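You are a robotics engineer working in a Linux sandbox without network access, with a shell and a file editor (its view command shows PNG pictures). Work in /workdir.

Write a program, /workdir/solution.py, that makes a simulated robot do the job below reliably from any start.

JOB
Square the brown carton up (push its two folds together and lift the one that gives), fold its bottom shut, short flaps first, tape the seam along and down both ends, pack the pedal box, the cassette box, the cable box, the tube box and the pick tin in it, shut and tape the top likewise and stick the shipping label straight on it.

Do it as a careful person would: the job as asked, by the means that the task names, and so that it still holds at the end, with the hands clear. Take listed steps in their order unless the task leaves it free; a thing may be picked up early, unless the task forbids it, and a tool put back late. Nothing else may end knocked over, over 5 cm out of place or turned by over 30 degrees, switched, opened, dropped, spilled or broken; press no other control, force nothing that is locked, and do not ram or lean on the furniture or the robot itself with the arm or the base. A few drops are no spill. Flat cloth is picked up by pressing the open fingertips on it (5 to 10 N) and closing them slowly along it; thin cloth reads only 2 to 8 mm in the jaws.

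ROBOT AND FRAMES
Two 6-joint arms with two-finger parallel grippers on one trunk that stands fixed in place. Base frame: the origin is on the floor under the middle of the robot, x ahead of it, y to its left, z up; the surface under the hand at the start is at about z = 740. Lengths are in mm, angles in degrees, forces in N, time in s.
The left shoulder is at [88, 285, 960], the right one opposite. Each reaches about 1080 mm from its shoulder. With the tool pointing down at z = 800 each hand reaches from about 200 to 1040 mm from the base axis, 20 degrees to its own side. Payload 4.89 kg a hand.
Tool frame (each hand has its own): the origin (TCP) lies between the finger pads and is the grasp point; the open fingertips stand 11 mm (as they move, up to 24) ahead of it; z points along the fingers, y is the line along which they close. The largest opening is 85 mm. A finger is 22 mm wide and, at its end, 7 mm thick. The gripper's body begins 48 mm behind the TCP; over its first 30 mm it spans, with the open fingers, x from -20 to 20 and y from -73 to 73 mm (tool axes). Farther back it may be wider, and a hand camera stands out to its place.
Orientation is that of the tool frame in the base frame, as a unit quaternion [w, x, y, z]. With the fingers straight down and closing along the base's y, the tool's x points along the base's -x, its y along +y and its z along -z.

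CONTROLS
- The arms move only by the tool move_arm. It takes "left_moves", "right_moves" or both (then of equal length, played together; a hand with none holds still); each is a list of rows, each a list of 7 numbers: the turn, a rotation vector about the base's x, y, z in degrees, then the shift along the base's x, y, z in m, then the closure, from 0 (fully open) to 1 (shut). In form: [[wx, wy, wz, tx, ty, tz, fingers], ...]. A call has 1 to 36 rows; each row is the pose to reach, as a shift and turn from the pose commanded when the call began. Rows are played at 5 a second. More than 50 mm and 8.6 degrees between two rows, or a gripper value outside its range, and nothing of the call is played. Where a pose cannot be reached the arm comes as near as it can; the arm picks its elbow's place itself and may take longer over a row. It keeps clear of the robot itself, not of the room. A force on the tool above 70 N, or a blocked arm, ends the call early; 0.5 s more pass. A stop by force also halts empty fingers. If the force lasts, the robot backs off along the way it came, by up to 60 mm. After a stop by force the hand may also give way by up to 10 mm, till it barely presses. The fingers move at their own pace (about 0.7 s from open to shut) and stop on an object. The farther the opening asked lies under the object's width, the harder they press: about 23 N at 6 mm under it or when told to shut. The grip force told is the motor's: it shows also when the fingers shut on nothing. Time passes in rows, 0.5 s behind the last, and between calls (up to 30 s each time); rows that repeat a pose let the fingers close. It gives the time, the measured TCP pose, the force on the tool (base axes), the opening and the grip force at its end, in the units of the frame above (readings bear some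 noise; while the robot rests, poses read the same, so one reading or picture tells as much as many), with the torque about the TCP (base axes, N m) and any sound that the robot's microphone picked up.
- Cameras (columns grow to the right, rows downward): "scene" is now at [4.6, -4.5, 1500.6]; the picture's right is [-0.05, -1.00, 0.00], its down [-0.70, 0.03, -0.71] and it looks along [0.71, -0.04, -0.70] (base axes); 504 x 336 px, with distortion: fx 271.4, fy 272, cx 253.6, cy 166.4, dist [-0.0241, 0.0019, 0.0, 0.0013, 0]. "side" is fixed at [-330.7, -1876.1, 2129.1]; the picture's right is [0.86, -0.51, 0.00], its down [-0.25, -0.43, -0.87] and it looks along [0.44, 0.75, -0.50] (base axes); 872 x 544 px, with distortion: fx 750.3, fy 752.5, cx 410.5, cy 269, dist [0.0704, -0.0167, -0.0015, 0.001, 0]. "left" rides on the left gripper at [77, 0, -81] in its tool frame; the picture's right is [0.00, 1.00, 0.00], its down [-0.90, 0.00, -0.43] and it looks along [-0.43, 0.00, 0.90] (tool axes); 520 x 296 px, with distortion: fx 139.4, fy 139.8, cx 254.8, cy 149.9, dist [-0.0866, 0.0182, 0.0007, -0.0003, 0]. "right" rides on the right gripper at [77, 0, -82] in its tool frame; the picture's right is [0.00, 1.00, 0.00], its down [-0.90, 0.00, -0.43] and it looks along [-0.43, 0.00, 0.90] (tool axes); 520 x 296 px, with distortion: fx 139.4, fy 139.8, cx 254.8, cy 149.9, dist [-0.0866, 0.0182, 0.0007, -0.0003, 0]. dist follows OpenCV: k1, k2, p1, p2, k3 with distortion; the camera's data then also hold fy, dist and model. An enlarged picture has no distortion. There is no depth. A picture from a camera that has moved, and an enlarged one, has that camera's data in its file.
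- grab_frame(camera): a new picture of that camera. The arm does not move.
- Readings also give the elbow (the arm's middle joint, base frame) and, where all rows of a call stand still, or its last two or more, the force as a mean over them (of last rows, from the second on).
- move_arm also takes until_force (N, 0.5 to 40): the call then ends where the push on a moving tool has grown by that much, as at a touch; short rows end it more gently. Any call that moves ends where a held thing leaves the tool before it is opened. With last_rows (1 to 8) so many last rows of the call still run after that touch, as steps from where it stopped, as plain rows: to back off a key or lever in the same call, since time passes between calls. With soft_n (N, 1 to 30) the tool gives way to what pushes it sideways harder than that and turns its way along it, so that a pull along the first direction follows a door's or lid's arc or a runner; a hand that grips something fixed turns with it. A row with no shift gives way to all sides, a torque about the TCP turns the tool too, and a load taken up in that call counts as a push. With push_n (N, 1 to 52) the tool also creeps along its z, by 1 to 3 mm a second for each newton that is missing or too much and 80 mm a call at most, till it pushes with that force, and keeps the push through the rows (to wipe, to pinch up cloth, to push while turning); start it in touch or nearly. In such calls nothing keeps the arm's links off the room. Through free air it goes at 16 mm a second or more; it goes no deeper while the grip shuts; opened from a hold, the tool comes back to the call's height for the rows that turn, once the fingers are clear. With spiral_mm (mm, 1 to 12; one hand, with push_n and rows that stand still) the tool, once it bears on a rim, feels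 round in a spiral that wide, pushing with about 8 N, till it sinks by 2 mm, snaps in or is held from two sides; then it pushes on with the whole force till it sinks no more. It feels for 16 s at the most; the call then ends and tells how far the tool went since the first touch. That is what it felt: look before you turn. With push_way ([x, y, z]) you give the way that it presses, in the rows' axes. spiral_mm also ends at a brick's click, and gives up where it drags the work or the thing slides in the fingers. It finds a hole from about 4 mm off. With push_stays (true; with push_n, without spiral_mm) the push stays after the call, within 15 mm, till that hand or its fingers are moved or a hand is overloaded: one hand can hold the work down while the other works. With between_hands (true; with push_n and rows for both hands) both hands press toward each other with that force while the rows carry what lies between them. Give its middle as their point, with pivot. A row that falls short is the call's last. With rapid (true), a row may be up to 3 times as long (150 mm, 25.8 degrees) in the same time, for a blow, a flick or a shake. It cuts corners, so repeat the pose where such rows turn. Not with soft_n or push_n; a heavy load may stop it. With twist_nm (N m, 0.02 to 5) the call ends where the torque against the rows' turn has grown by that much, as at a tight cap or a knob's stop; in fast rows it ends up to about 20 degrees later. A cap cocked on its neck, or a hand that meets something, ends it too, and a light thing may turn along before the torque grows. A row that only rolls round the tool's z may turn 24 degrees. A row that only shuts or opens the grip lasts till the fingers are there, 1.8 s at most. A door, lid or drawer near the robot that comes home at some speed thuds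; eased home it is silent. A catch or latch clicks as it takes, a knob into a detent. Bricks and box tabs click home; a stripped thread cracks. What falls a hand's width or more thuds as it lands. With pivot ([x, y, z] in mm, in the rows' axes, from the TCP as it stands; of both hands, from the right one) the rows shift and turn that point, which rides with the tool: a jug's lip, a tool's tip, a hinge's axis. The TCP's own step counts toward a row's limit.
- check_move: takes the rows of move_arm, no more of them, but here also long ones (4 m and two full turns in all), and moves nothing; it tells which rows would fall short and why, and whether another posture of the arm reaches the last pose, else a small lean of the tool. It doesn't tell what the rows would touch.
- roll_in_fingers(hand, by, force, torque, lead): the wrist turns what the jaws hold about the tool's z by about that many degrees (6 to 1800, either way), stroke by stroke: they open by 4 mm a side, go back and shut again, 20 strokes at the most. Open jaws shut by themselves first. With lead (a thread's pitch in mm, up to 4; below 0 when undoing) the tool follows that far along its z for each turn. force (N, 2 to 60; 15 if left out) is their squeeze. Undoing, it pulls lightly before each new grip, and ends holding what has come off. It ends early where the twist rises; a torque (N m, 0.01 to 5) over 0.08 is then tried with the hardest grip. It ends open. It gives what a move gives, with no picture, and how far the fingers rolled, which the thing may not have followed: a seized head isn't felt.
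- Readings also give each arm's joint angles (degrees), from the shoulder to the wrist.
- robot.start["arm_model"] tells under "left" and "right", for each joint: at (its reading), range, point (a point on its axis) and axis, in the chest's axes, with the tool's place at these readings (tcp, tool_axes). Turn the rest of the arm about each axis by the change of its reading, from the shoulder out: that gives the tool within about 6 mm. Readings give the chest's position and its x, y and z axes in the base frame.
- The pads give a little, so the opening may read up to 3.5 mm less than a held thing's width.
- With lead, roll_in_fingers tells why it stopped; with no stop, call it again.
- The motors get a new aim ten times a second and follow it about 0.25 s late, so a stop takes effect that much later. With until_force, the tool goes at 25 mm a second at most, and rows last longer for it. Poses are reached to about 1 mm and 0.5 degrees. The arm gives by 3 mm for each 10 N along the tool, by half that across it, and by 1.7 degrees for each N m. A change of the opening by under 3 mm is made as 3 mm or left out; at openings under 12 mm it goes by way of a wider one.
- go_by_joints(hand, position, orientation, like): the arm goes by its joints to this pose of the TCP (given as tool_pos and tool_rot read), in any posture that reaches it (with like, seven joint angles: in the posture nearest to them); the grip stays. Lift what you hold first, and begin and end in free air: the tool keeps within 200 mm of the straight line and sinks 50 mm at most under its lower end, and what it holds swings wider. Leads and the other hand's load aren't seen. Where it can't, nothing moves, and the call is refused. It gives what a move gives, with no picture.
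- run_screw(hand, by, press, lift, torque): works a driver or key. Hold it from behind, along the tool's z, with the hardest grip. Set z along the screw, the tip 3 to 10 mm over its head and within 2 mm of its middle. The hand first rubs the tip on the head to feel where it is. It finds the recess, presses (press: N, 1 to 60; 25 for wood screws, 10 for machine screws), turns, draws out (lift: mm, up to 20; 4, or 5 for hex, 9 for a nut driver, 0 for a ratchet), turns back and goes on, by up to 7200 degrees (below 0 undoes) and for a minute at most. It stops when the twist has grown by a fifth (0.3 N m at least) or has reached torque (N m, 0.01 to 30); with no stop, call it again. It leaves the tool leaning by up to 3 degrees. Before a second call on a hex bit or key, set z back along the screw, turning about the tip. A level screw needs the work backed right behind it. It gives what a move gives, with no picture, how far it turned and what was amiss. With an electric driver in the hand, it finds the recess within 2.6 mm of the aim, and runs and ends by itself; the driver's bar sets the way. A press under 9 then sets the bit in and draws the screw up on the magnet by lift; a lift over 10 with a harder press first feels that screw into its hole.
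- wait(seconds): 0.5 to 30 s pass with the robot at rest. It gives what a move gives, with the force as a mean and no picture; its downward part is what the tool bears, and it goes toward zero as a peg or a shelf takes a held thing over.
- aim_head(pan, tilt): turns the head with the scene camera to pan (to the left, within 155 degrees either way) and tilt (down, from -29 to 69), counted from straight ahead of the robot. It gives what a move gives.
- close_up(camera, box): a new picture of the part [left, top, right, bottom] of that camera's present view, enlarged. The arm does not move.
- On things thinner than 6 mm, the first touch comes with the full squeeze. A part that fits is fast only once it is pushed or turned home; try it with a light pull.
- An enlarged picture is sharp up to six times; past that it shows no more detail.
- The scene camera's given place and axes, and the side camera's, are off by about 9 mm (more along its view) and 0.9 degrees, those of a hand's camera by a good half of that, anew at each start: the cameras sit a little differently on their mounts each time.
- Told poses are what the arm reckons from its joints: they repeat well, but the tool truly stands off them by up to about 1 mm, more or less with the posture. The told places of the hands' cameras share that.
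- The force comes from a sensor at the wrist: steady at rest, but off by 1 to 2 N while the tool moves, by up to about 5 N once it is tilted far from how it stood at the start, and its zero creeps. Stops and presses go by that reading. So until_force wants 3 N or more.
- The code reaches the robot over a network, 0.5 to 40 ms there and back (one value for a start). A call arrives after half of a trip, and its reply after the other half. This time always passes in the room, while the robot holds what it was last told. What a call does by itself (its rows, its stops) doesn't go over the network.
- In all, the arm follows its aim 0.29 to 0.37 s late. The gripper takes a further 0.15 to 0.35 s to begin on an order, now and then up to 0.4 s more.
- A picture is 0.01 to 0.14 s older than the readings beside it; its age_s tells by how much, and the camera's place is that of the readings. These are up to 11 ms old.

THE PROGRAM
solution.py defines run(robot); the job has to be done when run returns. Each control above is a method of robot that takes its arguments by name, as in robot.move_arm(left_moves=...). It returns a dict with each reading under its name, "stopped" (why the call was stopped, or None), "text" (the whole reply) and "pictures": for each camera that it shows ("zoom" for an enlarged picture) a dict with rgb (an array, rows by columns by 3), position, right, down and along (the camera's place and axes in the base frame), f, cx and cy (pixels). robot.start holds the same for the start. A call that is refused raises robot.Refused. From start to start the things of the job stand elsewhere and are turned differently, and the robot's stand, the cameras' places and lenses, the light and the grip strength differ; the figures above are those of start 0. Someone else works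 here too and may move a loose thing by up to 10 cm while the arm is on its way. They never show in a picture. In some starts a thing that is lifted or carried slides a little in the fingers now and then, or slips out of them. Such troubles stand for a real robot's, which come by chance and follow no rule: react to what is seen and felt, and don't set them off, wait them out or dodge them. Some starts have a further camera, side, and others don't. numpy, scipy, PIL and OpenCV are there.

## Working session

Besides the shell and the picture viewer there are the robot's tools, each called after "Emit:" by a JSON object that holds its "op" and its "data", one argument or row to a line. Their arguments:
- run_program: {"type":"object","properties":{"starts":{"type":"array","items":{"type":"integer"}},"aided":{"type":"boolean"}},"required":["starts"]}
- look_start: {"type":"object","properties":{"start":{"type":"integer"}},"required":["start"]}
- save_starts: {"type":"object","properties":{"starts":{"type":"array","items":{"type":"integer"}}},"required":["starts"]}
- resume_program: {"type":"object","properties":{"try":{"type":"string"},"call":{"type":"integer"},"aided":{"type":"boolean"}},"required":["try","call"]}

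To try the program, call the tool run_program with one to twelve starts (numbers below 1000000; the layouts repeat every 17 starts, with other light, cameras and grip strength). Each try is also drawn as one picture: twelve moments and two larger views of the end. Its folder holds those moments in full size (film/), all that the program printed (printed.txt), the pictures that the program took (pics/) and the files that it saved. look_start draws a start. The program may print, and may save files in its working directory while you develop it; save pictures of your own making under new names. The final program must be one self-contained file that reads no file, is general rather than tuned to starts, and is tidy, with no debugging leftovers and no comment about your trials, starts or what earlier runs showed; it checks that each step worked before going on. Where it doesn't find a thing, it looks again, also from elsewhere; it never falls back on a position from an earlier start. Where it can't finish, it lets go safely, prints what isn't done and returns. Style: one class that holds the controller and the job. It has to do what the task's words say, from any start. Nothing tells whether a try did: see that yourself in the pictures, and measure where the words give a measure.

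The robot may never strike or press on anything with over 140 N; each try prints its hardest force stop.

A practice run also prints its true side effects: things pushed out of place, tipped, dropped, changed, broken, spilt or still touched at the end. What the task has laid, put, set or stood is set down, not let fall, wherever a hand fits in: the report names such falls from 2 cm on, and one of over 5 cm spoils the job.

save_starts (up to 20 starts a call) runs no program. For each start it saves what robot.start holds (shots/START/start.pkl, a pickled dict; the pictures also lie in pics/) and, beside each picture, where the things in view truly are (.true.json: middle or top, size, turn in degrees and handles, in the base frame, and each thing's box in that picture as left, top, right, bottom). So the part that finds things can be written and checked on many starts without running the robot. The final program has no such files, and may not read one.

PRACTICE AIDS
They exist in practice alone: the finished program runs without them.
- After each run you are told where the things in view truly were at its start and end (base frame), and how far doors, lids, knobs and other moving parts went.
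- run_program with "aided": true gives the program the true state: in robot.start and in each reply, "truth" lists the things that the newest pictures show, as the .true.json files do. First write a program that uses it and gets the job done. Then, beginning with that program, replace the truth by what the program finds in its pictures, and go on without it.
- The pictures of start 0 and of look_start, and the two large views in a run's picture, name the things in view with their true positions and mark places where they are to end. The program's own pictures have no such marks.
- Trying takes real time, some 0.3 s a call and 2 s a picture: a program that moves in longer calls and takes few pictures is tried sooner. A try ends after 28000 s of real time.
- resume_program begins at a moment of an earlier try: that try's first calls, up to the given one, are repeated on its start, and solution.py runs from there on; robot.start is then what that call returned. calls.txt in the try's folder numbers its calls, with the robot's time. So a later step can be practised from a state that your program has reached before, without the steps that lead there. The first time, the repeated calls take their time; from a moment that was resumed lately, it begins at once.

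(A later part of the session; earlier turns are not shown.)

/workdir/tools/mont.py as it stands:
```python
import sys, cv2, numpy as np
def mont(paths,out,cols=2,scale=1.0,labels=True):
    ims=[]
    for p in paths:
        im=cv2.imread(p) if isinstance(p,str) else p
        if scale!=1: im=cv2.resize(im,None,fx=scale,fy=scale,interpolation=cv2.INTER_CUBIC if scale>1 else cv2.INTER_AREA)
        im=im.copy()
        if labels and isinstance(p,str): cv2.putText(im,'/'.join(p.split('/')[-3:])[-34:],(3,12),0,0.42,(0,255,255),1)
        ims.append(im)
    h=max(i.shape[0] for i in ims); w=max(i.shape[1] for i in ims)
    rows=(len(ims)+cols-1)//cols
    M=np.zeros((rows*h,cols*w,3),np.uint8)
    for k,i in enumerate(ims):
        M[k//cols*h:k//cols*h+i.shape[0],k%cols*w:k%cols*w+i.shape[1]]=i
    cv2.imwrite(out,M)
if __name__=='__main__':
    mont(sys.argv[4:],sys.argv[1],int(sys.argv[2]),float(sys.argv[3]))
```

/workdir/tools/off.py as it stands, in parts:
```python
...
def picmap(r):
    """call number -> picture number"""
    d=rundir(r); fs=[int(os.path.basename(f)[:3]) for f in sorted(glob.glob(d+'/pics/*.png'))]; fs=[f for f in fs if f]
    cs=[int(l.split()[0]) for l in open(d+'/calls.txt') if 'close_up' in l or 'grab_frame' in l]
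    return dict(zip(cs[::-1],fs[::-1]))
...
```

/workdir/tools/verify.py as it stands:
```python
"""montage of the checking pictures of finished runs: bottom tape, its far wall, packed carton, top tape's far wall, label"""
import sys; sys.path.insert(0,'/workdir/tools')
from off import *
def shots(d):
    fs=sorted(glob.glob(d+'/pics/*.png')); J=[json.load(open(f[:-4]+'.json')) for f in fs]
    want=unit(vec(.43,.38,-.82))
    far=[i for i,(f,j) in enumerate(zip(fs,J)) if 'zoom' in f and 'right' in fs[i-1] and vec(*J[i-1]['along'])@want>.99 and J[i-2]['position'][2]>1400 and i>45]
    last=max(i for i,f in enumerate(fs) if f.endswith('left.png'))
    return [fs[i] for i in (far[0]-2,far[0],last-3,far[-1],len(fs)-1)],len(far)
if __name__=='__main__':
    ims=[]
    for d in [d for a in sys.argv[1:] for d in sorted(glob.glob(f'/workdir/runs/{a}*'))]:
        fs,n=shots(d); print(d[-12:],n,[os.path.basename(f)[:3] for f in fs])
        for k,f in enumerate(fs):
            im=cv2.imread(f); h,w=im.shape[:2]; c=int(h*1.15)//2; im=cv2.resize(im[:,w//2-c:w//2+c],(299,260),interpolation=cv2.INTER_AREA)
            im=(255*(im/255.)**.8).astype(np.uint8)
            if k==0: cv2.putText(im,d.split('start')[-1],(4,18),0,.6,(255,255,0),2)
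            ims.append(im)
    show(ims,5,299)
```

Emit:
{"op": "run_program", "data": {
  "starts": [132,133,134,135,136,137,138,139,140,141]
}}

```text
start 132: the program ran to its end; ended at 803 s after 495 calls; force stops 0; side effects: none; picture: runs/119_start132/film.png
truly, at the start (base frame, mm): pedal box middle [737.0, 405.0, 764.0], turned 8.0 degrees; brown carton inside top [745.0, -40.0, 818.0], turned -90.0 degrees; cassette box middle [745.0, 316.0, 780.0], turned 3.0 degrees; cable box middle [743.0, 220.0, 759.0], turned 9.0 degrees; tube box middle [851.0, 385.0, 762.0], turned 93.0 degrees; pick tin middle [856.0, 245.0, 755.0], turned 99.0 degrees; shipping label middle [857.0, -545.0, 815.0], turned -90.0 degrees; white order tray middle [785.0, 314.0, 746.0], turned 5.0 degrees; brown carton back bottom flap middle [701.0, -190.0, 751.0], turned to 0.0 degrees (shut 90.0, open 0.0); brown carton right bottom flap middle [705.0, -225.0, 744.0], turned to -0.0 degrees (shut 90.0, open 0.0); brown carton front bottom flap middle [701.0, -40.0, 742.0], turned to 0.0 degrees (shut 90.0, open 0.0); brown carton left bottom flap middle [705.0, -5.0, 748.0], turned to 0.0 degrees (shut 90.0, open 0.0); brown carton back wall middle [790.0, -190.0, 751.0], turned to 178.0 degrees (shut 90.0, open 0.0); brown carton right wall middle [790.0, -225.0, 744.0], turned to 2.0 degrees (shut 90.0, open 0.0); brown carton left wall middle [790.0, -5.0, 748.0], turned to 2.0 degrees (shut 90.0, open 0.0)
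truly, at the end (base frame, mm): brown carton middle [768.0, 41.0, 792.0], turned -42.0 degrees; pedal box middle [676.0, 29.0, 767.0], turned 49.0 degrees; brown carton inside top [716.0, -16.0, 748.0], turned -42.0 degrees; cassette box middle [784.0, -68.0, 783.0], turned 48.0 degrees; cable box middle [745.0, -26.0, 761.0], turned 48.0 degrees; tube box middle [675.0, 30.0, 805.0], turned -132.0 degrees; pick tin middle [743.0, -29.0, 787.0], turned -131.0 degrees; shipping label middle [690.0, -38.0, 845.0], turned 48.0 degrees; label feeder middle [845.0, -545.0, 777.0], turned -90.0 degrees; red tape gun middle [810.0, -392.0, 769.0], turned 0.0 degrees; white order tray middle [785.0, 314.0, 746.0], turned 5.0 degrees
truly, parts that move: brown carton back bottom flap turns from 90 (shut) to 0 (open) degrees: 0 at the start, 0 to 90.3 on the way, 90 at the end; brown carton right bottom flap turns from 90 (shut) to 0 (open) degrees: -0 at the start, -0 to 98.2 on the way, 89.7 at the end; brown carton front bottom flap turns from 90 (shut) to 0 (open) degrees: 0 at the start, 0 to 90.3 on the way, 90 at the end; brown carton left bottom flap turns from 90 (shut) to 0 (open) degrees: 0 at the start, 0 to 99 on the way, 89.7 at the end; brown carton back wall turns from 90 (shut) to 0 (open) degrees: 178 at the start, 88.1 to 178 on the way, 92.1 at the end; brown carton right wall turns from 90 (shut) to 0 (open) degrees: 2 at the start, 2 to 91.9 on the way, 87.9 at the end; brown carton left wall turns from 90 (shut) to 0 (open) degrees: 2 at the start, 2 to 91.9 on the way, 87.9 at the end; brown carton left top flap turns from 90 (shut) to 0 (open) degrees: 0 at the start, 0 to 97.2 on the way, 89.9 at the end
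The carton is packed, taped and labelled.

start 133: the program ran to its end; ended at 887 s after 539 calls; force stops 0; side effects: none; picture: runs/119_start133/film.png
truly, at the start (base frame, mm): pedal box middle [793.0, 567.0, 764.0], turned -84.0 degrees; brown carton inside top [818.0, 97.0, 818.0], turned 81.0 degrees; cassette box middle [703.0, 563.0, 780.0], turned -89.0 degrees; cable box middle [608.0, 568.0, 759.0], turned -83.0 degrees; tube box middle [769.0, 454.0, 762.0], turned 1.0 degrees; pick tin middle [628.0, 454.0, 755.0], turned 7.0 degrees; shipping label middle [747.0, -445.0, 815.0], turned -78.0 degrees; white order tray middle [700.0, 523.0, 746.0], turned -87.0 degrees; brown carton left top flap middle [684.0, 82.0, 748.0], turned to 0.0 degrees (shut 90.0, open 0.0); red tape gun middle [721.0, -242.0, 769.0], turned 2.0 degrees; brown carton front top flap middle [686.0, 117.0, 742.0], turned to 0.0 degrees (shut 90.0, open 0.0); brown carton left wall middle [768.0, 69.0, 748.0], turned to 2.0 degrees (shut 90.0, open 0.0); brown carton back top flap middle [709.0, 266.0, 751.0], turned to 0.0 degrees (shut 90.0, open 0.0); brown carton back wall middle [797.0, 252.0, 751.0], turned to 178.0 degrees (shut 90.0, open 0.0)
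truly, at the end (base frame, mm): brown carton middle [752.0, 54.0, 792.0], turned -42.0 degrees; pedal box middle [661.0, 39.0, 767.0], turned 48.0 degrees; brown carton inside top [701.0, -4.0, 748.0], turned -42.0 degrees; cassette box middle [768.0, -55.0, 783.0], turned 48.0 degrees; cable box middle [724.0, -17.0, 761.0], turned 48.0 degrees; tube box middle [658.0, 40.0, 805.0], turned 48.0 degrees; pick tin middle [724.0, -17.0, 787.0], turned 49.0 degrees; shipping label middle [674.0, -28.0, 845.0], turned 48.0 degrees; white order tray middle [700.0, 523.0, 746.0], turned -87.0 degrees; label feeder middle [746.0, -445.0, 777.0], turned -78.0 degrees
truly, parts that move: brown carton left top flap turns from 90 (shut) to 0 (open) degrees: 0 at the start, 0 to 98.1 on the way, 89.9 at the end; brown carton front top flap turns from 90 (shut) to 0 (open) degrees: 0 at the start, 0 to 90.3 on the way, 90.2 at the end; brown carton left wall turns from 90 (shut) to 0 (open) degrees: 2 at the start, 2 to 90.5 on the way, 87.5 at the end; brown carton back top flap turns from 90 (shut) to 0 (open) degrees: 0 at the start, -38.2 to 90.3 on the way, 90.2 at the end; brown carton back wall turns from 90 (shut) to 0 (open) degrees: 178 at the start, 89.5 to 178 on the way, 92.5 at the end; brown carton right top flap turns from 90 (shut) to 0 (open) degrees: -0 at the start, -0.1 to 97.8 on the way, 89.9 at the end; brown carton right bottom flap turns from 90 (shut) to 0 (open) degrees: -0 at the start, -0.1 to 97.8 on the way, 89.7 at the end; brown carton back bottom flap turns from 90 (shut) to 0 (open) degrees: 0 at the start, 0 to 90.3 on the way, 90 at the end
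Trying again: the fingers do not get down beside the folds.
The carton is packed, taped and labelled.

start 134: the program ran to its end; ended at 766 s after 466 calls; force stops 0; side effects: none; picture: runs/119_start134/film.png
truly, at the start (base frame, mm): pedal box middle [911.0, 396.0, 764.0], turned -84.0 degrees; brown carton inside top [732.0, 54.0, 818.0], turned -78.0 degrees; cassette box middle [822.0, 391.0, 780.0], turned -89.0 degrees; cable box middle [726.0, 395.0, 759.0], turned -83.0 degrees; tube box middle [888.0, 283.0, 762.0], turned 1.0 degrees; pick tin middle [748.0, 281.0, 755.0], turned 7.0 degrees; shipping label middle [790.0, -488.0, 815.0], turned -85.0 degrees; brown carton back bottom flap middle [720.0, -102.0, 751.0], turned to 0.0 degrees (shut 90.0, open 0.0); red tape gun middle [787.0, -268.0, 769.0], turned -6.0 degrees; brown carton back wall middle [806.0, -83.0, 751.0], turned to 178.0 degrees (shut 90.0, open 0.0); brown carton front bottom flap middle [689.0, 45.0, 742.0], turned to 0.0 degrees (shut 90.0, open 0.0); brown carton left bottom flap middle [685.0, 80.0, 748.0], turned to 0.0 degrees (shut 90.0, open 0.0); brown carton back top flap middle [893.0, -65.0, 751.0], turned to 0.0 degrees (shut 90.0, open 0.0); white order tray middle [819.0, 351.0, 746.0], turned -87.0 degrees; brown carton left wall middle [768.0, 98.0, 748.0], turned to 2.0 degrees (shut 90.0, open 0.0)
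truly, at the end (base frame, mm): brown carton middle [766.0, 45.0, 792.0], turned -40.0 degrees; pedal box middle [671.0, 22.0, 767.0], turned 51.0 degrees; brown carton inside top [717.0, -14.0, 748.0], turned -40.0 degrees; cassette box middle [782.0, -66.0, 783.0], turned 49.0 degrees; cable box middle [745.0, -23.0, 761.0], turned 52.0 degrees; tube box middle [669.0, 28.0, 805.0], turned 51.0 degrees; pick tin middle [747.0, -24.0, 787.0], turned 51.0 degrees; shipping label middle [687.0, -38.0, 845.0], turned 51.0 degrees; label feeder middle [787.0, -488.0, 777.0], turned -84.0 degrees; white order tray middle [819.0, 351.0, 746.0], turned -87.0 degrees
truly, parts that move: brown carton back bottom flap turns from 90 (shut) to 0 (open) degrees: 0 at the start, 0 to 90.3 on the way, 90 at the end; brown carton back wall turns from 90 (shut) to 0 (open) degrees: 178 at the start, 88 to 178 on the way, 91.9 at the end; brown carton front bottom flap turns from 90 (shut) to 0 (open) degrees: 0 at the start, -0.1 to 90.3 on the way, 90 at the end; brown carton left bottom flap turns from 90 (shut) to 0 (open) degrees: 0 at the start, 0 to 99.1 on the way, 89.7 at the end; brown carton back top flap turns from 90 (shut) to 0 (open) degrees: 0 at the start, -37.8 to 90.3 on the way, 90.2 at the end; brown carton left wall turns from 90 (shut) to 0 (open) degrees: 2 at the start, 2 to 92.1 on the way, 88.1 at the end; brown carton left top flap turns from 90 (shut) to 0 (open) degrees: 0 at the start, 0 to 98.6 on the way, 89.8 at the end; brown carton front top flap turns from 90 (shut) to 0 (open) degrees: 0 at the start, -0.1 to 90.3 on the way, 90.2 at the end
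The carton is packed, taped and labelled.

start 135: the program ran to its end; ended at 782 s after 475 calls; force stops 0; side effects: none; picture: runs/119_start135/film.png
truly, at the start (base frame, mm): pedal box middle [912.0, 374.0, 764.0], turned -106.0 degrees; brown carton inside top [723.0, 18.0, 818.0], turned -54.0 degrees; cassette box middle [827.0, 403.0, 780.0], turned -111.0 degrees; cable box middle [740.0, 444.0, 759.0], turned -105.0 degrees; tube box middle [846.0, 278.0, 762.0], turned -21.0 degrees; pick tin middle [717.0, 330.0, 755.0], turned -15.0 degrees; shipping label middle [881.0, -488.0, 815.0], turned -85.0 degrees; white order tray middle [809.0, 367.0, 746.0], turned -109.0 degrees; brown carton front bottom flap middle [687.0, -8.0, 742.0], turned to 0.0 degrees (shut 90.0, open 0.0); brown carton left bottom flap middle [669.0, 23.0, 748.0], turned to 0.0 degrees (shut 90.0, open 0.0); brown carton back bottom flap middle [776.0, -129.0, 751.0], turned to 0.0 degrees (shut 90.0, open 0.0); brown carton right bottom flap middle [800.0, -154.0, 744.0], turned to -0.0 degrees (shut 90.0, open 0.0); brown carton left top flap middle [806.0, 124.0, 748.0], turned to 0.0 degrees (shut 90.0, open 0.0); red tape gun middle [802.0, -316.0, 769.0], turned -9.0 degrees
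truly, at the end (base frame, mm): brown carton middle [767.0, 43.0, 792.0], turned -41.0 degrees; pedal box middle [675.0, 29.0, 767.0], turned -131.0 degrees; brown carton inside top [716.0, -14.0, 748.0], turned -41.0 degrees; cassette box middle [782.0, -66.0, 783.0], turned -132.0 degrees; cable box middle [741.0, -20.0, 761.0], turned -131.0 degrees; tube box middle [673.0, 36.0, 805.0], turned 48.0 degrees; pick tin middle [740.0, -24.0, 787.0], turned 49.0 degrees; shipping label middle [690.0, -35.0, 845.0], turned 48.0 degrees; label feeder middle [879.0, -488.0, 777.0], turned -86.0 degrees; white order tray middle [809.0, 367.0, 746.0], turned -109.0 degrees
truly, parts that move: brown carton front bottom flap turns from 90 (shut) to 0 (open) degrees: 0 at the start, -0.5 to 90.3 on the way, 90 at the end; brown carton left bottom flap turns from 90 (shut) to 0 (open) degrees: 0 at the start, 0 to 99.4 on the way, 89.7 at the end; brown carton back bottom flap turns from 90 (shut) to 0 (open) degrees: 0 at the start, 0 to 90.3 on the way, 90 at the end; brown carton right bottom flap turns from 90 (shut) to 0 (open) degrees: -0 at the start, -0.1 to 97.8 on the way, 89.7 at the end; brown carton left top flap turns from 90 (shut) to 0 (open) degrees: 0 at the start, 0 to 98.1 on the way, 89.9 at the end; brown carton front top flap turns from 90 (shut) to 0 (open) degrees: 0 at the start, 0 to 90.3 on the way, 90.2 at the end; brown carton left wall turns from 90 (shut) to 0 (open) degrees: 2 at the start, 2 to 91.2 on the way, 87.7 at the end; brown carton back top flap turns from 90 (shut) to 0 (open) degrees: 0 at the start, -38.3 to 90.3 on the way, 90.2 at the end
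The carton is packed, taped and labelled.

start 136: the program ran to its end; ended at 768 s after 469 calls; force stops 0; side effects: none; picture: runs/119_start136/film.png
truly, at the start (base frame, mm): brown carton middle [763.0, 57.0, 742.0], turned -93.0 degrees; pedal box middle [830.0, 388.0, 764.0], turned -84.0 degrees; brown carton inside top [718.0, 59.0, 818.0], turned -93.0 degrees; cassette box middle [740.0, 383.0, 780.0], turned -89.0 degrees; cable box middle [645.0, 387.0, 759.0], turned -83.0 degrees; tube box middle [807.0, 275.0, 762.0], turned 1.0 degrees; pick tin middle [667.0, 273.0, 755.0], turned 7.0 degrees; shipping label middle [735.0, -451.0, 815.0], turned -74.0 degrees; white order tray middle [738.0, 343.0, 746.0], turned -87.0 degrees; brown carton back bottom flap middle [667.0, -89.0, 751.0], turned to 0.0 degrees (shut 90.0, open 0.0); brown carton back wall middle [756.0, -93.0, 751.0], turned to 178.0 degrees (shut 90.0, open 0.0); brown carton front bottom flap middle [674.0, 61.0, 742.0], turned to 0.0 degrees (shut 90.0, open 0.0); brown carton left bottom flap middle [680.0, 96.0, 748.0], turned to 0.0 degrees (shut 90.0, open 0.0); red tape gun middle [756.0, -267.0, 769.0], turned -5.0 degrees; brown carton back top flap middle [845.0, -97.0, 751.0], turned to 0.0 degrees (shut 90.0, open 0.0); brown carton left wall middle [765.0, 92.0, 748.0], turned to 2.0 degrees (shut 90.0, open 0.0)
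truly, at the end (base frame, mm): brown carton middle [758.0, 47.0, 792.0], turned -41.0 degrees; pedal box middle [669.0, 34.0, 767.0], turned 50.0 degrees; brown carton inside top [707.0, -11.0, 748.0], turned -41.0 degrees; cassette box middle [775.0, -61.0, 783.0], turned 49.0 degrees; cable box middle [736.0, -18.0, 761.0], turned 49.0 degrees; tube box middle [664.0, 34.0, 805.0], turned 49.0 degrees; pick tin middle [731.0, -25.0, 787.0], turned 49.0 degrees; shipping label middle [680.0, -35.0, 845.0], turned 49.0 degrees; label feeder middle [724.0, -454.0, 777.0], turned -73.0 degrees; white order tray middle [738.0, 343.0, 746.0], turned -87.0 degrees
truly, parts that move: brown carton back bottom flap turns from 90 (shut) to 0 (open) degrees: 0 at the start, 0 to 90.3 on the way, 90 at the end; brown carton back wall turns from 90 (shut) to 0 (open) degrees: 178 at the start, 88.7 to 178 on the way, 91.9 at the end; brown carton front bottom flap turns from 90 (shut) to 0 (open) degrees: 0 at the start, -0.2 to 90.3 on the way, 90 at the end; brown carton left bottom flap turns from 90 (shut) to 0 (open) degrees: 0 at the start, 0 to 98.8 on the way, 89.7 at the end; brown carton back top flap turns from 90 (shut) to 0 (open) degrees: 0 at the start, -38.4 to 90.3 on the way, 90.2 at the end; brown carton left wall turns from 90 (shut) to 0 (open) degrees: 2 at the start, 2 to 91.3 on the way, 88.1 at the end; brown carton left top flap turns from 90 (shut) to 0 (open) degrees: 0 at the start, 0 to 98.4 on the way, 89.9 at the end; brown carton front top flap turns from 90 (shut) to 0 (open) degrees: 0 at the start, -0.1 to 90.3 on the way, 90.2 at the end
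The carton is packed, taped and labelled.

start 137: the program ran to its end; ended at 1047 s after 657 calls; force stops 0; side effects: none; picture: runs/119_start137/film.png
truly, at the start (base frame, mm): brown carton middle [791.0, 60.0, 742.0], turned -48.0 degrees; pedal box middle [873.0, 433.0, 764.0], turned -88.0 degrees; brown carton inside top [758.0, 30.0, 818.0], turned -48.0 degrees; cassette box middle [783.0, 434.0, 780.0], turned -93.0 degrees; cable box middle [688.0, 445.0, 759.0], turned -87.0 degrees; tube box middle [842.0, 322.0, 762.0], turned -3.0 degrees; pick tin middle [702.0, 330.0, 755.0], turned 3.0 degrees; shipping label middle [843.0, -477.0, 815.0], turned -79.0 degrees; white order tray middle [778.0, 394.0, 746.0], turned -91.0 degrees; brown carton left bottom flap middle [704.0, 29.0, 748.0], turned to 0.0 degrees (shut 90.0, open 0.0); brown carton front bottom flap middle [725.0, 1.0, 742.0], turned to 0.0 degrees (shut 90.0, open 0.0); red tape gun middle [754.0, -297.0, 769.0], turned 0.0 degrees; brown carton back bottom flap middle [825.0, -111.0, 751.0], turned to 0.0 degrees (shut 90.0, open 0.0); brown carton left top flap middle [831.0, 143.0, 748.0], turned to 0.0 degrees (shut 90.0, open 0.0)
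truly, at the end (base frame, mm): brown carton middle [756.0, 46.0, 792.0], turned -41.0 degrees; pedal box middle [666.0, 30.0, 767.0], turned 51.0 degrees; brown carton inside top [706.0, -12.0, 748.0], turned -41.0 degrees; cassette box middle [770.0, -64.0, 783.0], turned -130.0 degrees; cable box middle [730.0, -19.0, 761.0], turned 50.0 degrees; tube box middle [663.0, 35.0, 805.0], turned 50.0 degrees; pick tin middle [730.0, -20.0, 787.0], turned 51.0 degrees; shipping label middle [678.0, -35.0, 845.0], turned 50.0 degrees; label feeder middle [840.0, -477.0, 777.0], turned -79.0 degrees; white order tray middle [778.0, 394.0, 746.0], turned -91.0 degrees; red tape gun middle [753.0, -296.0, 769.0], turned 0.0 degrees
truly, parts that move: brown carton left bottom flap turns from 90 (shut) to 0 (open) degrees: 0 at the start, 0 to 99.4 on the way, 89.7 at the end; brown carton front bottom flap turns from 90 (shut) to 0 (open) degrees: 0 at the start, 0 to 90.3 on the way, 90 at the end; brown carton back bottom flap turns from 90 (shut) to 0 (open) degrees: 0 at the start, 0 to 90.3 on the way, 90 at the end; brown carton left top flap turns from 90 (shut) to 0 (open) degrees: 0 at the start, 0 to 99.2 on the way, 89.9 at the end; brown carton left wall turns from 90 (shut) to 0 (open) degrees: 2 at the start, 2 to 93.3 on the way, 88.3 at the end; brown carton front top flap turns from 90 (shut) to 0 (open) degrees: 0 at the start, 0 to 90.3 on the way, 90.2 at the end; brown carton right bottom flap turns from 90 (shut) to 0 (open) degrees: -0 at the start, -0.1 to 98.3 on the way, 89.7 at the end; brown carton back wall turns from 90 (shut) to 0 (open) degrees: 178 at the start, 86.7 to 178 on the way, 91.8 at the end
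Trying again: the tape gun slipped out of the fingers.
Trying again: the cassette box slipped out of the fingers.
Trying again: the pick tin slipped out of the fingers.
The carton is packed, taped and labelled.

start 138: the program ran to its end; ended at 760 s after 469 calls; force stops 0; side effects: none; picture: runs/119_start138/film.png
truly, at the start (base frame, mm): brown carton middle [759.0, 91.0, 742.0], turned -72.0 degrees; pedal box middle [907.0, 403.0, 764.0], turned -99.0 degrees; brown carton inside top [716.0, 77.0, 818.0], turned -72.0 degrees; cassette box middle [819.0, 421.0, 780.0], turned -104.0 degrees; cable box middle [728.0, 450.0, 759.0], turned -98.0 degrees; tube box middle [855.0, 299.0, 762.0], turned -14.0 degrees; pick tin middle [719.0, 335.0, 755.0], turned -8.0 degrees; shipping label middle [805.0, -429.0, 815.0], turned -99.0 degrees; brown carton back bottom flap middle [722.0, -79.0, 751.0], turned to 0.0 degrees (shut 90.0, open 0.0); brown carton front bottom flap middle [674.0, 63.0, 742.0], turned to 0.0 degrees (shut 90.0, open 0.0); brown carton left bottom flap middle [667.0, 98.0, 748.0], turned to 0.0 degrees (shut 90.0, open 0.0); brown carton back wall middle [806.0, -51.0, 751.0], turned to 178.0 degrees (shut 90.0, open 0.0); red tape gun middle [786.0, -229.0, 769.0], turned -11.0 degrees; brown carton left wall middle [748.0, 124.0, 748.0], turned to 2.0 degrees (shut 90.0, open 0.0); white order tray middle [806.0, 383.0, 746.0], turned -102.0 degrees; brown carton back top flap middle [890.0, -23.0, 751.0], turned to 0.0 degrees (shut 90.0, open 0.0)
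truly, at the end (base frame, mm): brown carton middle [768.0, 45.0, 792.0], turned -42.0 degrees; pedal box middle [675.0, 31.0, 767.0], turned -131.0 degrees; brown carton inside top [716.0, -12.0, 748.0], turned -42.0 degrees; cassette box middle [781.0, -65.0, 783.0], turned -133.0 degrees; cable box middle [746.0, -20.0, 761.0], turned -131.0 degrees; tube box middle [674.0, 40.0, 805.0], turned 48.0 degrees; pick tin middle [745.0, -23.0, 787.0], turned 49.0 degrees; shipping label middle [688.0, -33.0, 845.0], turned 48.0 degrees; label feeder middle [804.0, -428.0, 777.0], turned -98.0 degrees; white order tray middle [806.0, 383.0, 746.0], turned -102.0 degrees
truly, parts that move: brown carton back bottom flap turns from 90 (shut) to 0 (open) degrees: 0 at the start, 0 to 90.3 on the way, 90 at the end; brown carton front bottom flap turns from 90 (shut) to 0 (open) degrees: 0 at the start, -0.2 to 90.3 on the way, 90 at the end; brown carton left bottom flap turns from 90 (shut) to 0 (open) degrees: 0 at the start, 0 to 100.2 on the way, 89.7 at the end; brown carton back wall turns from 90 (shut) to 0 (open) degrees: 178 at the start, 89.5 to 178 on the way, 92.3 at the end; brown carton left wall turns from 90 (shut) to 0 (open) degrees: 2 at the start, 2 to 90.5 on the way, 87.7 at the end; brown carton back top flap turns from 90 (shut) to 0 (open) degrees: 0 at the start, -38.4 to 90.3 on the way, 90.2 at the end; brown carton left top flap turns from 90 (shut) to 0 (open) degrees: 0 at the start, 0 to 98.6 on the way, 89.9 at the end; brown carton front top flap turns from 90 (shut) to 0 (open) degrees: 0 at the start, 0 to 90.3 on the way, 90.2 at the end
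The carton is packed, taped and labelled.

start 139: the program ran to its end; ended at 830 s after 497 calls; force stops 0; side effects: none; picture: runs/119_start139/film.png
truly, at the start (base frame, mm): pedal box middle [839.0, 334.0, 764.0], turned -88.0 degrees; brown carton inside top [732.0, 46.0, 818.0], turned -92.0 degrees; cassette box middle [749.0, 335.0, 780.0], turned -93.0 degrees; cable box middle [654.0, 346.0, 759.0], turned -87.0 degrees; tube box middle [808.0, 222.0, 762.0], turned -3.0 degrees; pick tin middle [668.0, 231.0, 755.0], turned 3.0 degrees; shipping label middle [872.0, -531.0, 815.0], turned -81.0 degrees; white order tray middle [744.0, 295.0, 746.0], turned -91.0 degrees; brown carton back bottom flap middle [682.0, -102.0, 751.0], turned to 0.0 degrees (shut 90.0, open 0.0); brown carton back wall middle [771.0, -106.0, 751.0], turned to 178.0 degrees (shut 90.0, open 0.0); brown carton front bottom flap middle [688.0, 48.0, 742.0], turned to 0.0 degrees (shut 90.0, open 0.0); brown carton left bottom flap middle [693.0, 83.0, 748.0], turned to 0.0 degrees (shut 90.0, open 0.0); red tape gun middle [739.0, -324.0, 769.0], turned 14.0 degrees; brown carton left wall middle [778.0, 79.0, 748.0], turned to 2.0 degrees (shut 90.0, open 0.0)
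truly, at the end (base frame, mm): brown carton middle [755.0, 47.0, 792.0], turned -40.0 degrees; pedal box middle [662.0, 28.0, 767.0], turned 51.0 degrees; brown carton inside top [706.0, -11.0, 748.0], turned -40.0 degrees; cassette box middle [772.0, -61.0, 783.0], turned -130.0 degrees; cable box middle [731.0, -18.0, 761.0], turned 51.0 degrees; tube box middle [660.0, 37.0, 805.0], turned 51.0 degrees; pick tin middle [734.0, -21.0, 787.0], turned 51.0 degrees; shipping label middle [677.0, -34.0, 845.0], turned 50.0 degrees; label feeder middle [870.0, -531.0, 777.0], turned -81.0 degrees; red tape gun middle [738.0, -320.0, 769.0], turned 14.0 degrees; white order tray middle [744.0, 295.0, 746.0], turned -91.0 degrees
truly, parts that move: brown carton back bottom flap turns from 90 (shut) to 0 (open) degrees: 0 at the start, 0 to 90.3 on the way, 90 at the end; brown carton back wall turns from 90 (shut) to 0 (open) degrees: 178 at the start, 89.2 to 178 on the way, 91.7 at the end; brown carton front bottom flap turns from 90 (shut) to 0 (open) degrees: 0 at the start, -0.6 to 90.3 on the way, 90 at the end; brown carton left bottom flap turns from 90 (shut) to 0 (open) degrees: 0 at the start, 0 to 99 on the way, 89.7 at the end; brown carton left wall turns from 90 (shut) to 0 (open) degrees: 2 at the start, 2 to 90.8 on the way, 88.3 at the end; brown carton left top flap turns from 90 (shut) to 0 (open) degrees: 0 at the start, 0 to 98.2 on the way, 89.9 at the end; brown carton front top flap turns from 90 (shut) to 0 (open) degrees: 0 at the start, 0 to 90.3 on the way, 90.2 at the end; brown carton right bottom flap turns from 90 (shut) to 0 (open) degrees: -0 at the start, -0 to 97.4 on the way, 89.7 at the end
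The carton is packed, taped and labelled.

start 140: the program ran to its end; ended at 854 s after 511 calls; force stops 0; side effects: none; picture: runs/119_start140/film.png
truly, at the start (base frame, mm): brown carton middle [621.0, -77.0, 742.0], turned -19.0 degrees; pedal box middle [507.0, 300.0, 764.0], turned 84.0 degrees; brown carton inside top [606.0, -119.0, 818.0], turned -19.0 degrees; cassette box middle [596.0, 286.0, 780.0], turned 79.0 degrees; cable box middle [688.0, 262.0, 759.0], turned 85.0 degrees; tube box middle [554.0, 406.0, 762.0], turned 169.0 degrees; pick tin middle [691.0, 378.0, 755.0], turned 175.0 degrees; shipping label middle [645.0, -586.0, 815.0], turned -71.0 degrees; brown carton back bottom flap middle [733.0, -211.0, 751.0], turned to 0.0 degrees (shut 90.0, open 0.0); brown carton front bottom flap middle [591.0, -161.0, 742.0], turned to 0.0 degrees (shut 90.0, open 0.0); red tape gun middle [652.0, -394.0, 769.0], turned -1.0 degrees; brown carton left bottom flap middle [559.0, -146.0, 748.0], turned to 0.0 degrees (shut 90.0, open 0.0); brown carton back wall middle [762.0, -127.0, 751.0], turned to 178.0 degrees (shut 90.0, open 0.0); brown carton left wall middle [587.0, -66.0, 748.0], turned to 2.0 degrees (shut 90.0, open 0.0); white order tray middle [607.0, 325.0, 746.0], turned 81.0 degrees; brown carton back top flap middle [791.0, -43.0, 751.0], turned to 0.0 degrees (shut 90.0, open 0.0)
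truly, at the end (base frame, mm): brown carton middle [754.0, 43.0, 792.0], turned -40.0 degrees; pedal box middle [663.0, 24.0, 767.0], turned 51.0 degrees; brown carton inside top [704.0, -15.0, 748.0], turned -40.0 degrees; cassette box middle [770.0, -64.0, 783.0], turned 50.0 degrees; cable box middle [730.0, -26.0, 761.0], turned 51.0 degrees; tube box middle [662.0, 31.0, 805.0], turned -130.0 degrees; pick tin middle [731.0, -24.0, 787.0], turned -130.0 degrees; shipping label middle [676.0, -39.0, 845.0], turned 50.0 degrees; label feeder middle [642.0, -586.0, 777.0], turned -71.0 degrees; red tape gun middle [651.0, -392.0, 769.0], turned 0.0 degrees; white order tray middle [607.0, 325.0, 746.0], turned 81.0 degrees
truly, parts that move: brown carton back bottom flap turns from 90 (shut) to 0 (open) degrees: 0 at the start, 0 to 90.3 on the way, 90 at the end; brown carton front bottom flap turns from 90 (shut) to 0 (open) degrees: 0 at the start, -0.3 to 90.3 on the way, 90 at the end; brown carton left bottom flap turns from 90 (shut) to 0 (open) degrees: 0 at the start, 0 to 98.5 on the way, 89.7 at the end; brown carton back wall turns from 90 (shut) to 0 (open) degrees: 178 at the start, 88.7 to 178 on the way, 91.4 at the end; brown carton left wall turns from 90 (shut) to 0 (open) degrees: 2 at the start, 2 to 91.3 on the way, 88.6 at the end; brown carton back top flap turns from 90 (shut) to 0 (open) degrees: 0 at the start, -38.1 to 90.3 on the way, 90.2 at the end; brown carton left top flap turns from 90 (shut) to 0 (open) degrees: 0 at the start, 0 to 98.5 on the way, 89.8 at the end; brown carton front top flap turns from 90 (shut) to 0 (open) degrees: 0 at the start, 0 to 90.3 on the way, 90.2 at the end
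The carton is packed, taped and labelled.

start 141: the program ran to its end; ended at 799 s after 505 calls; force stops 0; side effects: none; picture: runs/119_start141/film.png
truly, at the start (base frame, mm): pedal box middle [720.0, 401.0, 764.0], turned -78.0 degrees; brown carton inside top [582.0, 0.0, 818.0], turned -80.0 degrees; cassette box middle [631.0, 388.0, 780.0], turned -83.0 degrees; cable box middle [535.0, 383.0, 759.0], turned -77.0 degrees; tube box middle [707.0, 286.0, 762.0], turned 7.0 degrees; pick tin middle [568.0, 272.0, 755.0], turned 13.0 degrees; shipping label middle [686.0, -529.0, 815.0], turned -109.0 degrees; brown carton back bottom flap middle [566.0, -155.0, 751.0], turned to 0.0 degrees (shut 90.0, open 0.0); brown carton right bottom flap middle [576.0, -189.0, 744.0], turned to -0.0 degrees (shut 90.0, open 0.0); brown carton back wall middle [654.0, -139.0, 751.0], turned to 178.0 degrees (shut 90.0, open 0.0); brown carton front bottom flap middle [539.0, -8.0, 742.0], turned to 0.0 degrees (shut 90.0, open 0.0); white order tray middle [632.0, 347.0, 746.0], turned -81.0 degrees; brown carton left bottom flap middle [536.0, 27.0, 748.0], turned to 0.0 degrees (shut 90.0, open 0.0); brown carton back top flap middle [741.0, -123.0, 751.0], turned to 0.0 degrees (shut 90.0, open 0.0); brown carton left wall middle [620.0, 43.0, 748.0], turned to 2.0 degrees (shut 90.0, open 0.0); red tape gun middle [649.0, -335.0, 769.0], turned -14.0 degrees
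truly, at the end (base frame, mm): brown carton middle [760.0, 42.0, 792.0], turned -42.0 degrees; pedal box middle [670.0, 32.0, 767.0], turned 48.0 degrees; brown carton inside top [709.0, -15.0, 748.0], turned -42.0 degrees; cassette box middle [779.0, -66.0, 783.0], turned 48.0 degrees; cable box middle [739.0, -22.0, 761.0], turned 49.0 degrees; tube box middle [664.0, 37.0, 805.0], turned 48.0 degrees; pick tin middle [735.0, -28.0, 787.0], turned 49.0 degrees; shipping label middle [680.0, -39.0, 845.0], turned 48.0 degrees; label feeder middle [684.0, -529.0, 777.0], turned -109.0 degrees; red tape gun middle [653.0, -331.0, 769.0], turned -16.0 degrees; white order tray middle [632.0, 347.0, 746.0], turned -81.0 degrees
truly, parts that move: brown carton back bottom flap turns from 90 (shut) to 0 (open) degrees: 0 at the start, 0 to 90.3 on the way, 90 at the end; brown carton right bottom flap turns from 90 (shut) to 0 (open) degrees: -0 at the start, -0 to 97.8 on the way, 89.7 at the end; brown carton back wall turns from 90 (shut) to 0 (open) degrees: 178 at the start, 88.4 to 178 on the way, 92.5 at the end; brown carton front bottom flap turns from 90 (shut) to 0 (open) degrees: 0 at the start, -0.4 to 90.3 on the way, 90 at the end; brown carton left bottom flap turns from 90 (shut) to 0 (open) degrees: 0 at the start, 0 to 98.3 on the way, 89.7 at the end; brown carton back top flap turns from 90 (shut) to 0 (open) degrees: 0 at the start, -38 to 90.3 on the way, 90.2 at the end; brown carton left wall turns from 90 (shut) to 0 (open) degrees: 2 at the start, 2 to 91.6 on the way, 87.5 at the end; brown carton left top flap turns from 90 (shut) to 0 (open) degrees: 0 at the start, 0 to 98.4 on the way, 89.8 at the end
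Trying again: the tube box is not in the fingers.
The carton is packed, taped and labelled.
```

```bash
cd /workdir; rm -f tmp/m.png; python3 tools/verify.py '119_start13[2-6]' && cp tmp/m.png tmp/v1.png; python3 tools/verify.py '119_start13[7-9]' '119_start14' && cp tmp/m.png tmp/v2.png
```

```text
119_start132 2 ['210', '214', '405', '497', '546']
119_start133 2 ['262', '265', '450', '542', '591']
119_start134 2 ['211', '214', '391', '476', '515']
119_start135 2 ['225', '228', '404', '486', '525']
119_start136 2 ['214', '218', '395', '481', '521']
119_start137 2 ['309', '313', '572', '665', '713']
119_start138 2 ['212', '216', '397', '478', '517']
119_start139 2 ['212', '216', '407', '500', '549']
119_start140 2 ['227', '230', '420', '514', '563']
119_start141 2 ['200', '203', '420', '514', '555']
```

View /workdir/tmp/v1.png

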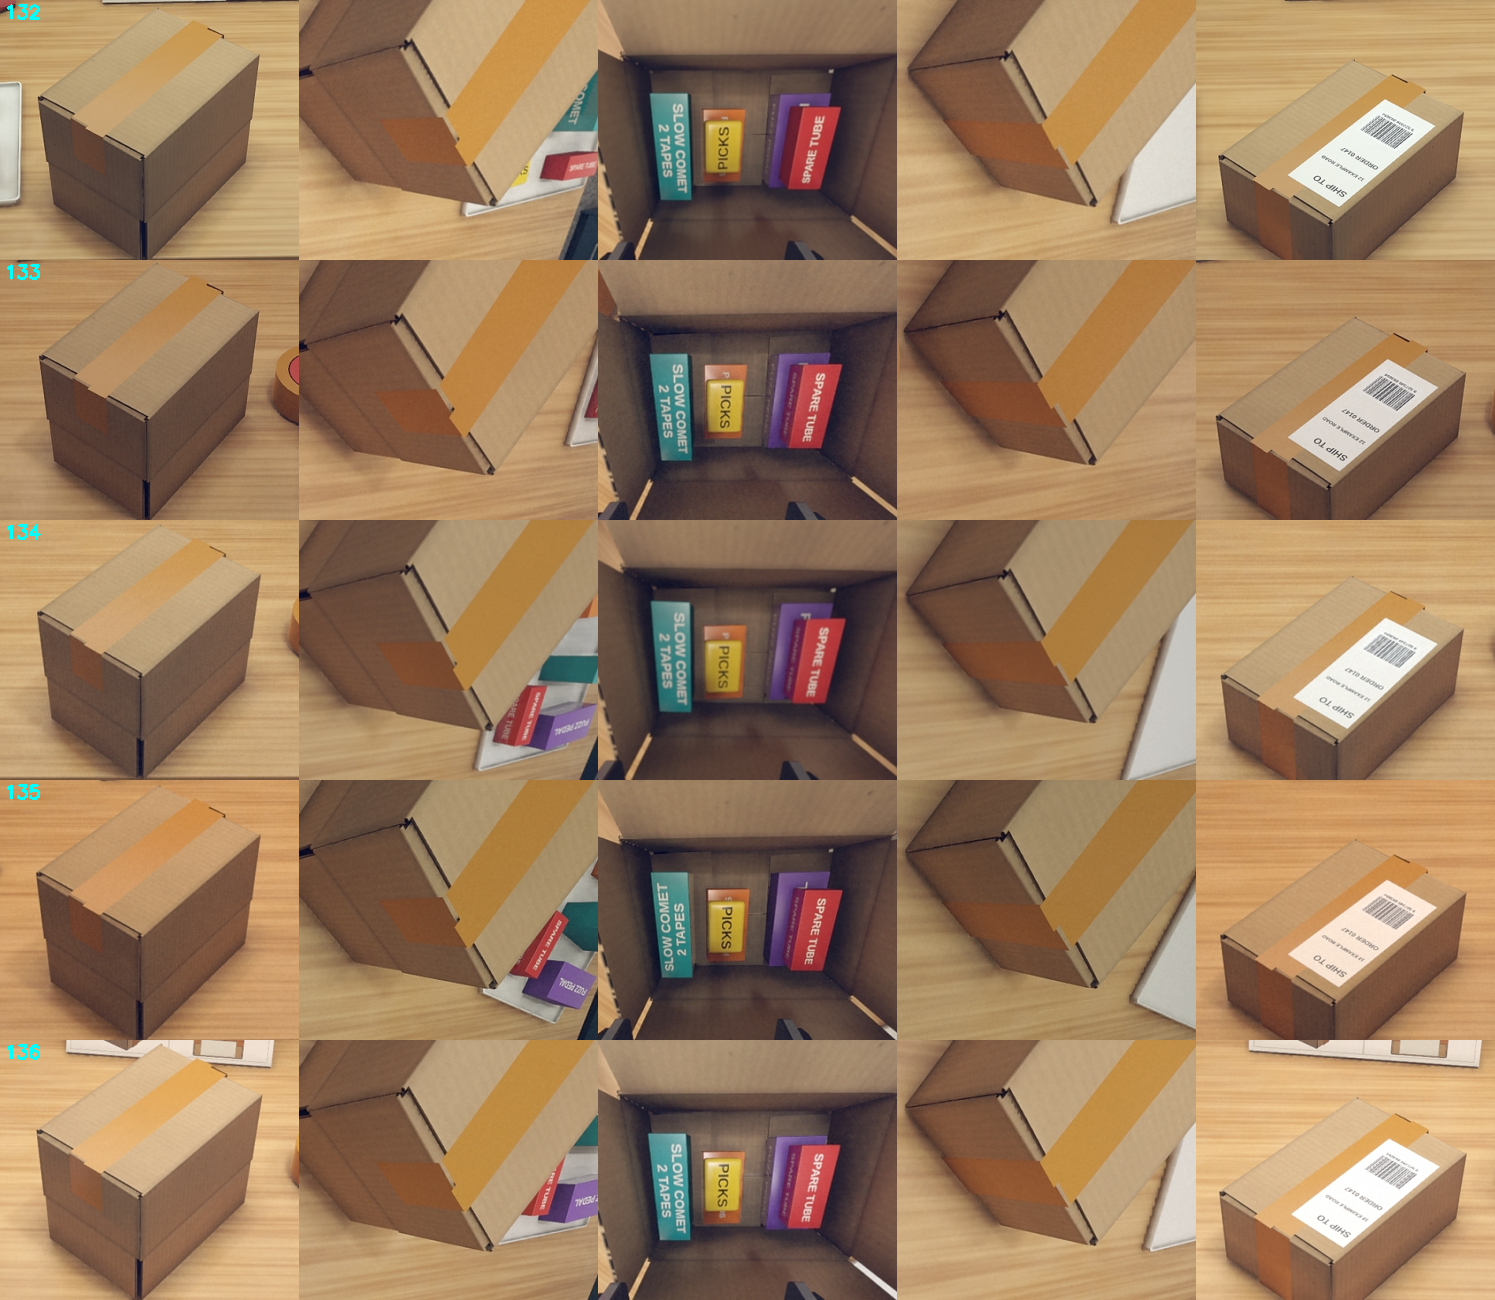

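View /workdir/tmp/v2.png

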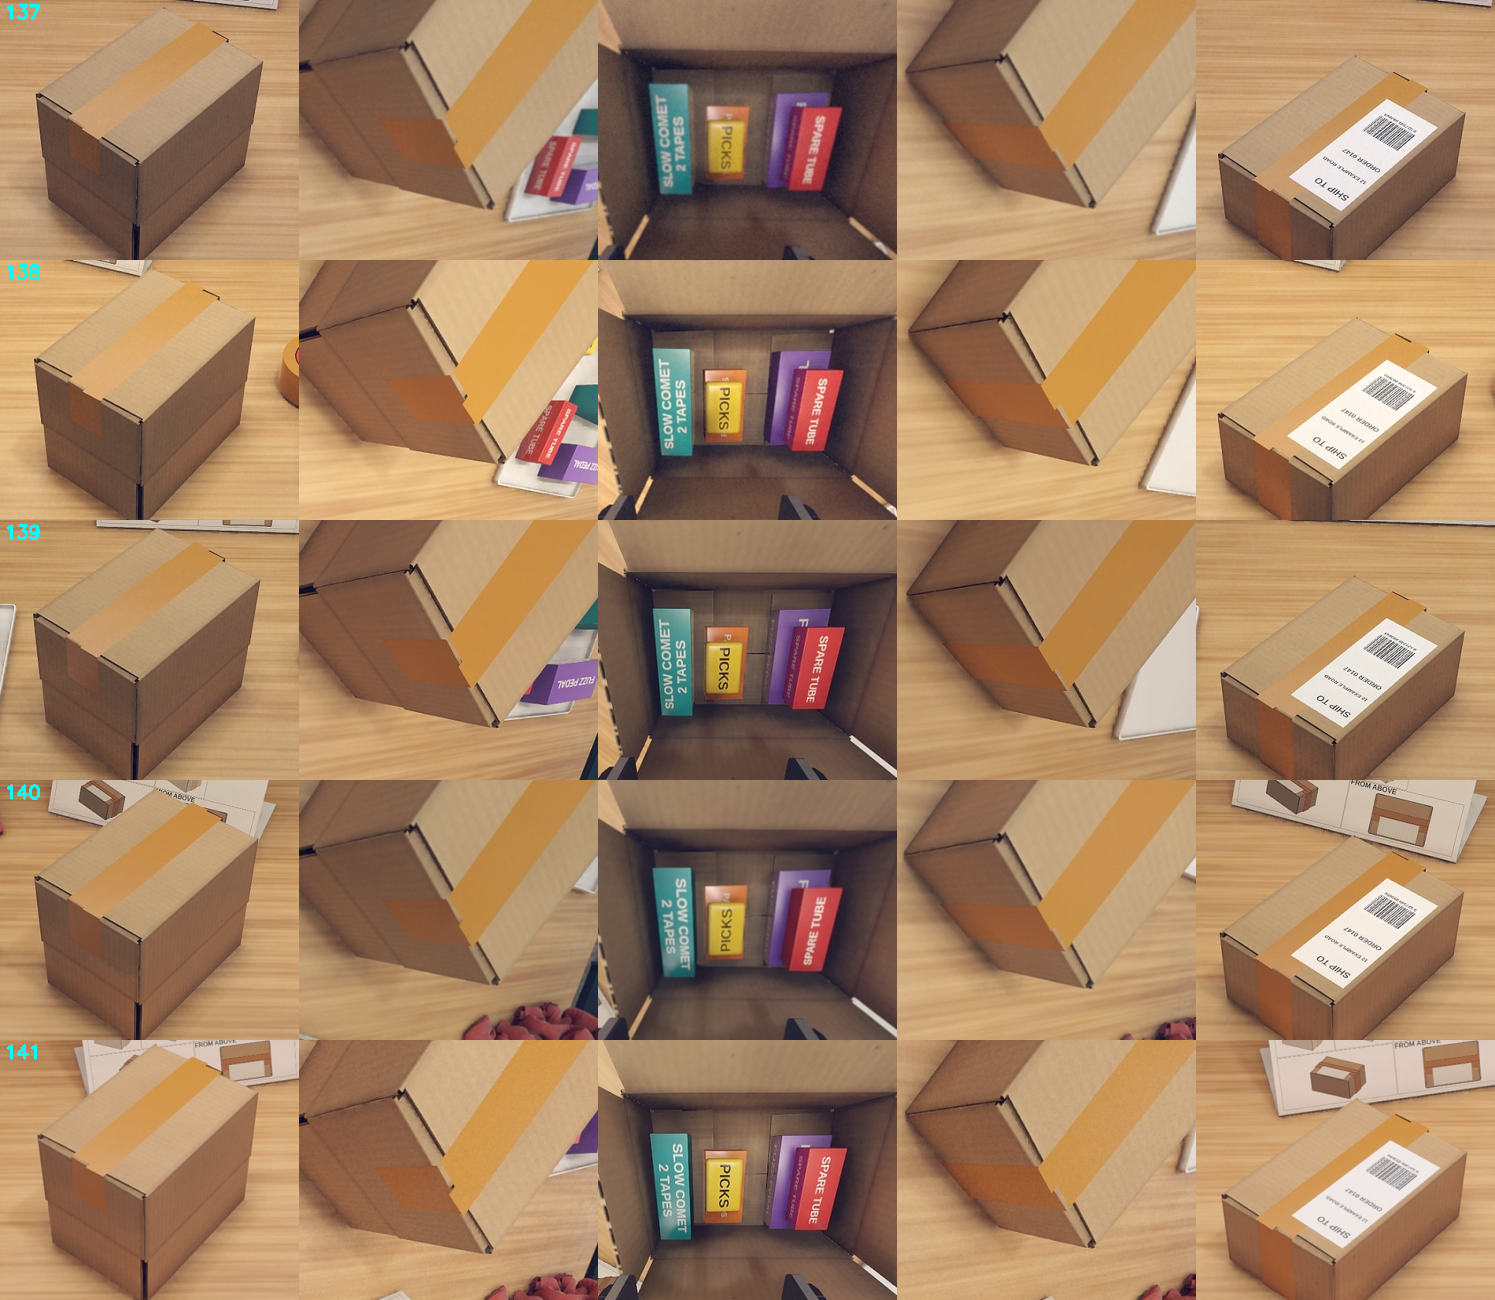

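```bash
cd /workdir && python3 - <<'E'
import sys; sys.path.insert(0,'tools')
from off import *
for r,a,b in (('119_start133',60,150),('119_start141',330,400)):
    print(r,[(c,p) for c,p in sorted(picmap(r).items()) if a<p<b])
E
sed -n 88,128p runs/119_start133/calls.txt | awk '{printf "%s:%s:%s ", $1,$2,substr($4,1,5)}'; grep -n "def lift_item" -A26 src/3_job.py
```

```text
119_start133 [(56, 61), (57, 62), (58, 63), (59, 64), (60, 65), (61, 66), (62, 67), (64, 70), (75, 84), (77, 86), (85, 97), (87, 99), (97, 112), (99, 114), (107, 125), (108, 126), (109, 127), (110, 128), (111, 129), (112, 130), (113, 131), (115, 133), (124, 144), (126, 146)]
119_start141 [(292, 331), (293, 332), (296, 336), (297, 337), (299, 339), (309, 349), (310, 350), (312, 352), (313, 353), (315, 355), (316, 356), (318, 359), (319, 360), (321, 362), (322, 363), (324, 365), (325, 366), (327, 368), (328, 369), (330, 371), (331, 372), (333, 374), (334, 375), (336, 377), (337, 378), (342, 384), (350, 392), (351, 393), (353, 395), (354, 396), (356, 398), (357, 399)]
88:87.5:move_ 89:88.5:move_ 90:89.6:move_ 91:90.6:move_ 92:91.7:move_ 93:92.7:move_ 94:95.4:move_ 95:96.4:move_ 96:100.5:move_ 97:100.5:close 98:103.9:move_ 99:104.0:close 100:107.2:move_ 101:109.2:move_ 102:110.3:move_ 103:113.9:move_ 104:115.8:move_ 105:116.8:move_ 106:120.1:move_ 107:120.1:close 108:120.1:close 109:120.2:close 110:120.8:close 111:120.8:close 112:120.9:close 113:121.0:close 114:125.2:move_ 115:125.2:close 116:126.9:move_ 117:128.0:move_ 118:129.0:move_ 119:130.0:move_ 120:131.1:move_ 121:132.1:move_ 122:133.2:move_ 123:137.0:move_ 124:137.0:close 125:140.5:move_ 126:140.5:close 127:143.5:move_ 128:144.7:move_ 619:    def lift_item(self, item, grasp, pose):
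620-        """Take an item from just above it, and lift it higher than the flaps."""
621-        if not self.go(LEFT, pose, step=10, until_force=8):
622-            raise RuntimeError(f"the fingers do not get round the {item.name}")
623-        self.grip(grasp.size[1] - 8, LEFT)
624-        if abs(self.pose(LEFT).opening - grasp.size[1]) > 5:
625-            raise RuntimeError(f"the {item.name} is not in the fingers")
626-        self.loads[LEFT] = Load(item.name, self.on_tray(item, grasp))
627-        self.go(LEFT, self.off(LEFT, Z * 10), self.off(LEFT, Z * 35), self.off(LEFT, Z * 125),
628-                Pose(reachable(LEFT, pose.p, OVER_FLAPS + grasp.grip.p[2], pose.R)))
629-        return grasp
630-
631-    def pick(self, item):
632-        """Take an item that stands on the tray."""
633-        grasp = grasp_on(item.size, item.depth, 16)
634-
635-        def hover(place):
636-            pose = self.on_tray(item, grasp)
637-            self.go(LEFT, pose._replace(p=reachable(LEFT, place.p, 220)), shifted(pose, Z * (item.depth + 60)), Pose())
638-
639-        self.find(item.name)
640-        self.approach(item.name, hover, LEFT)
641-        self.go(LEFT, self.off(LEFT, -Z * 45))
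642-        return self.lift_item(item, grasp, self.on_tray(item, grasp))
643-
644-    def locate(self, item):
645-        """Look for a fallen item, in the carton first; gives how it lies, in the carton's frame."""
```

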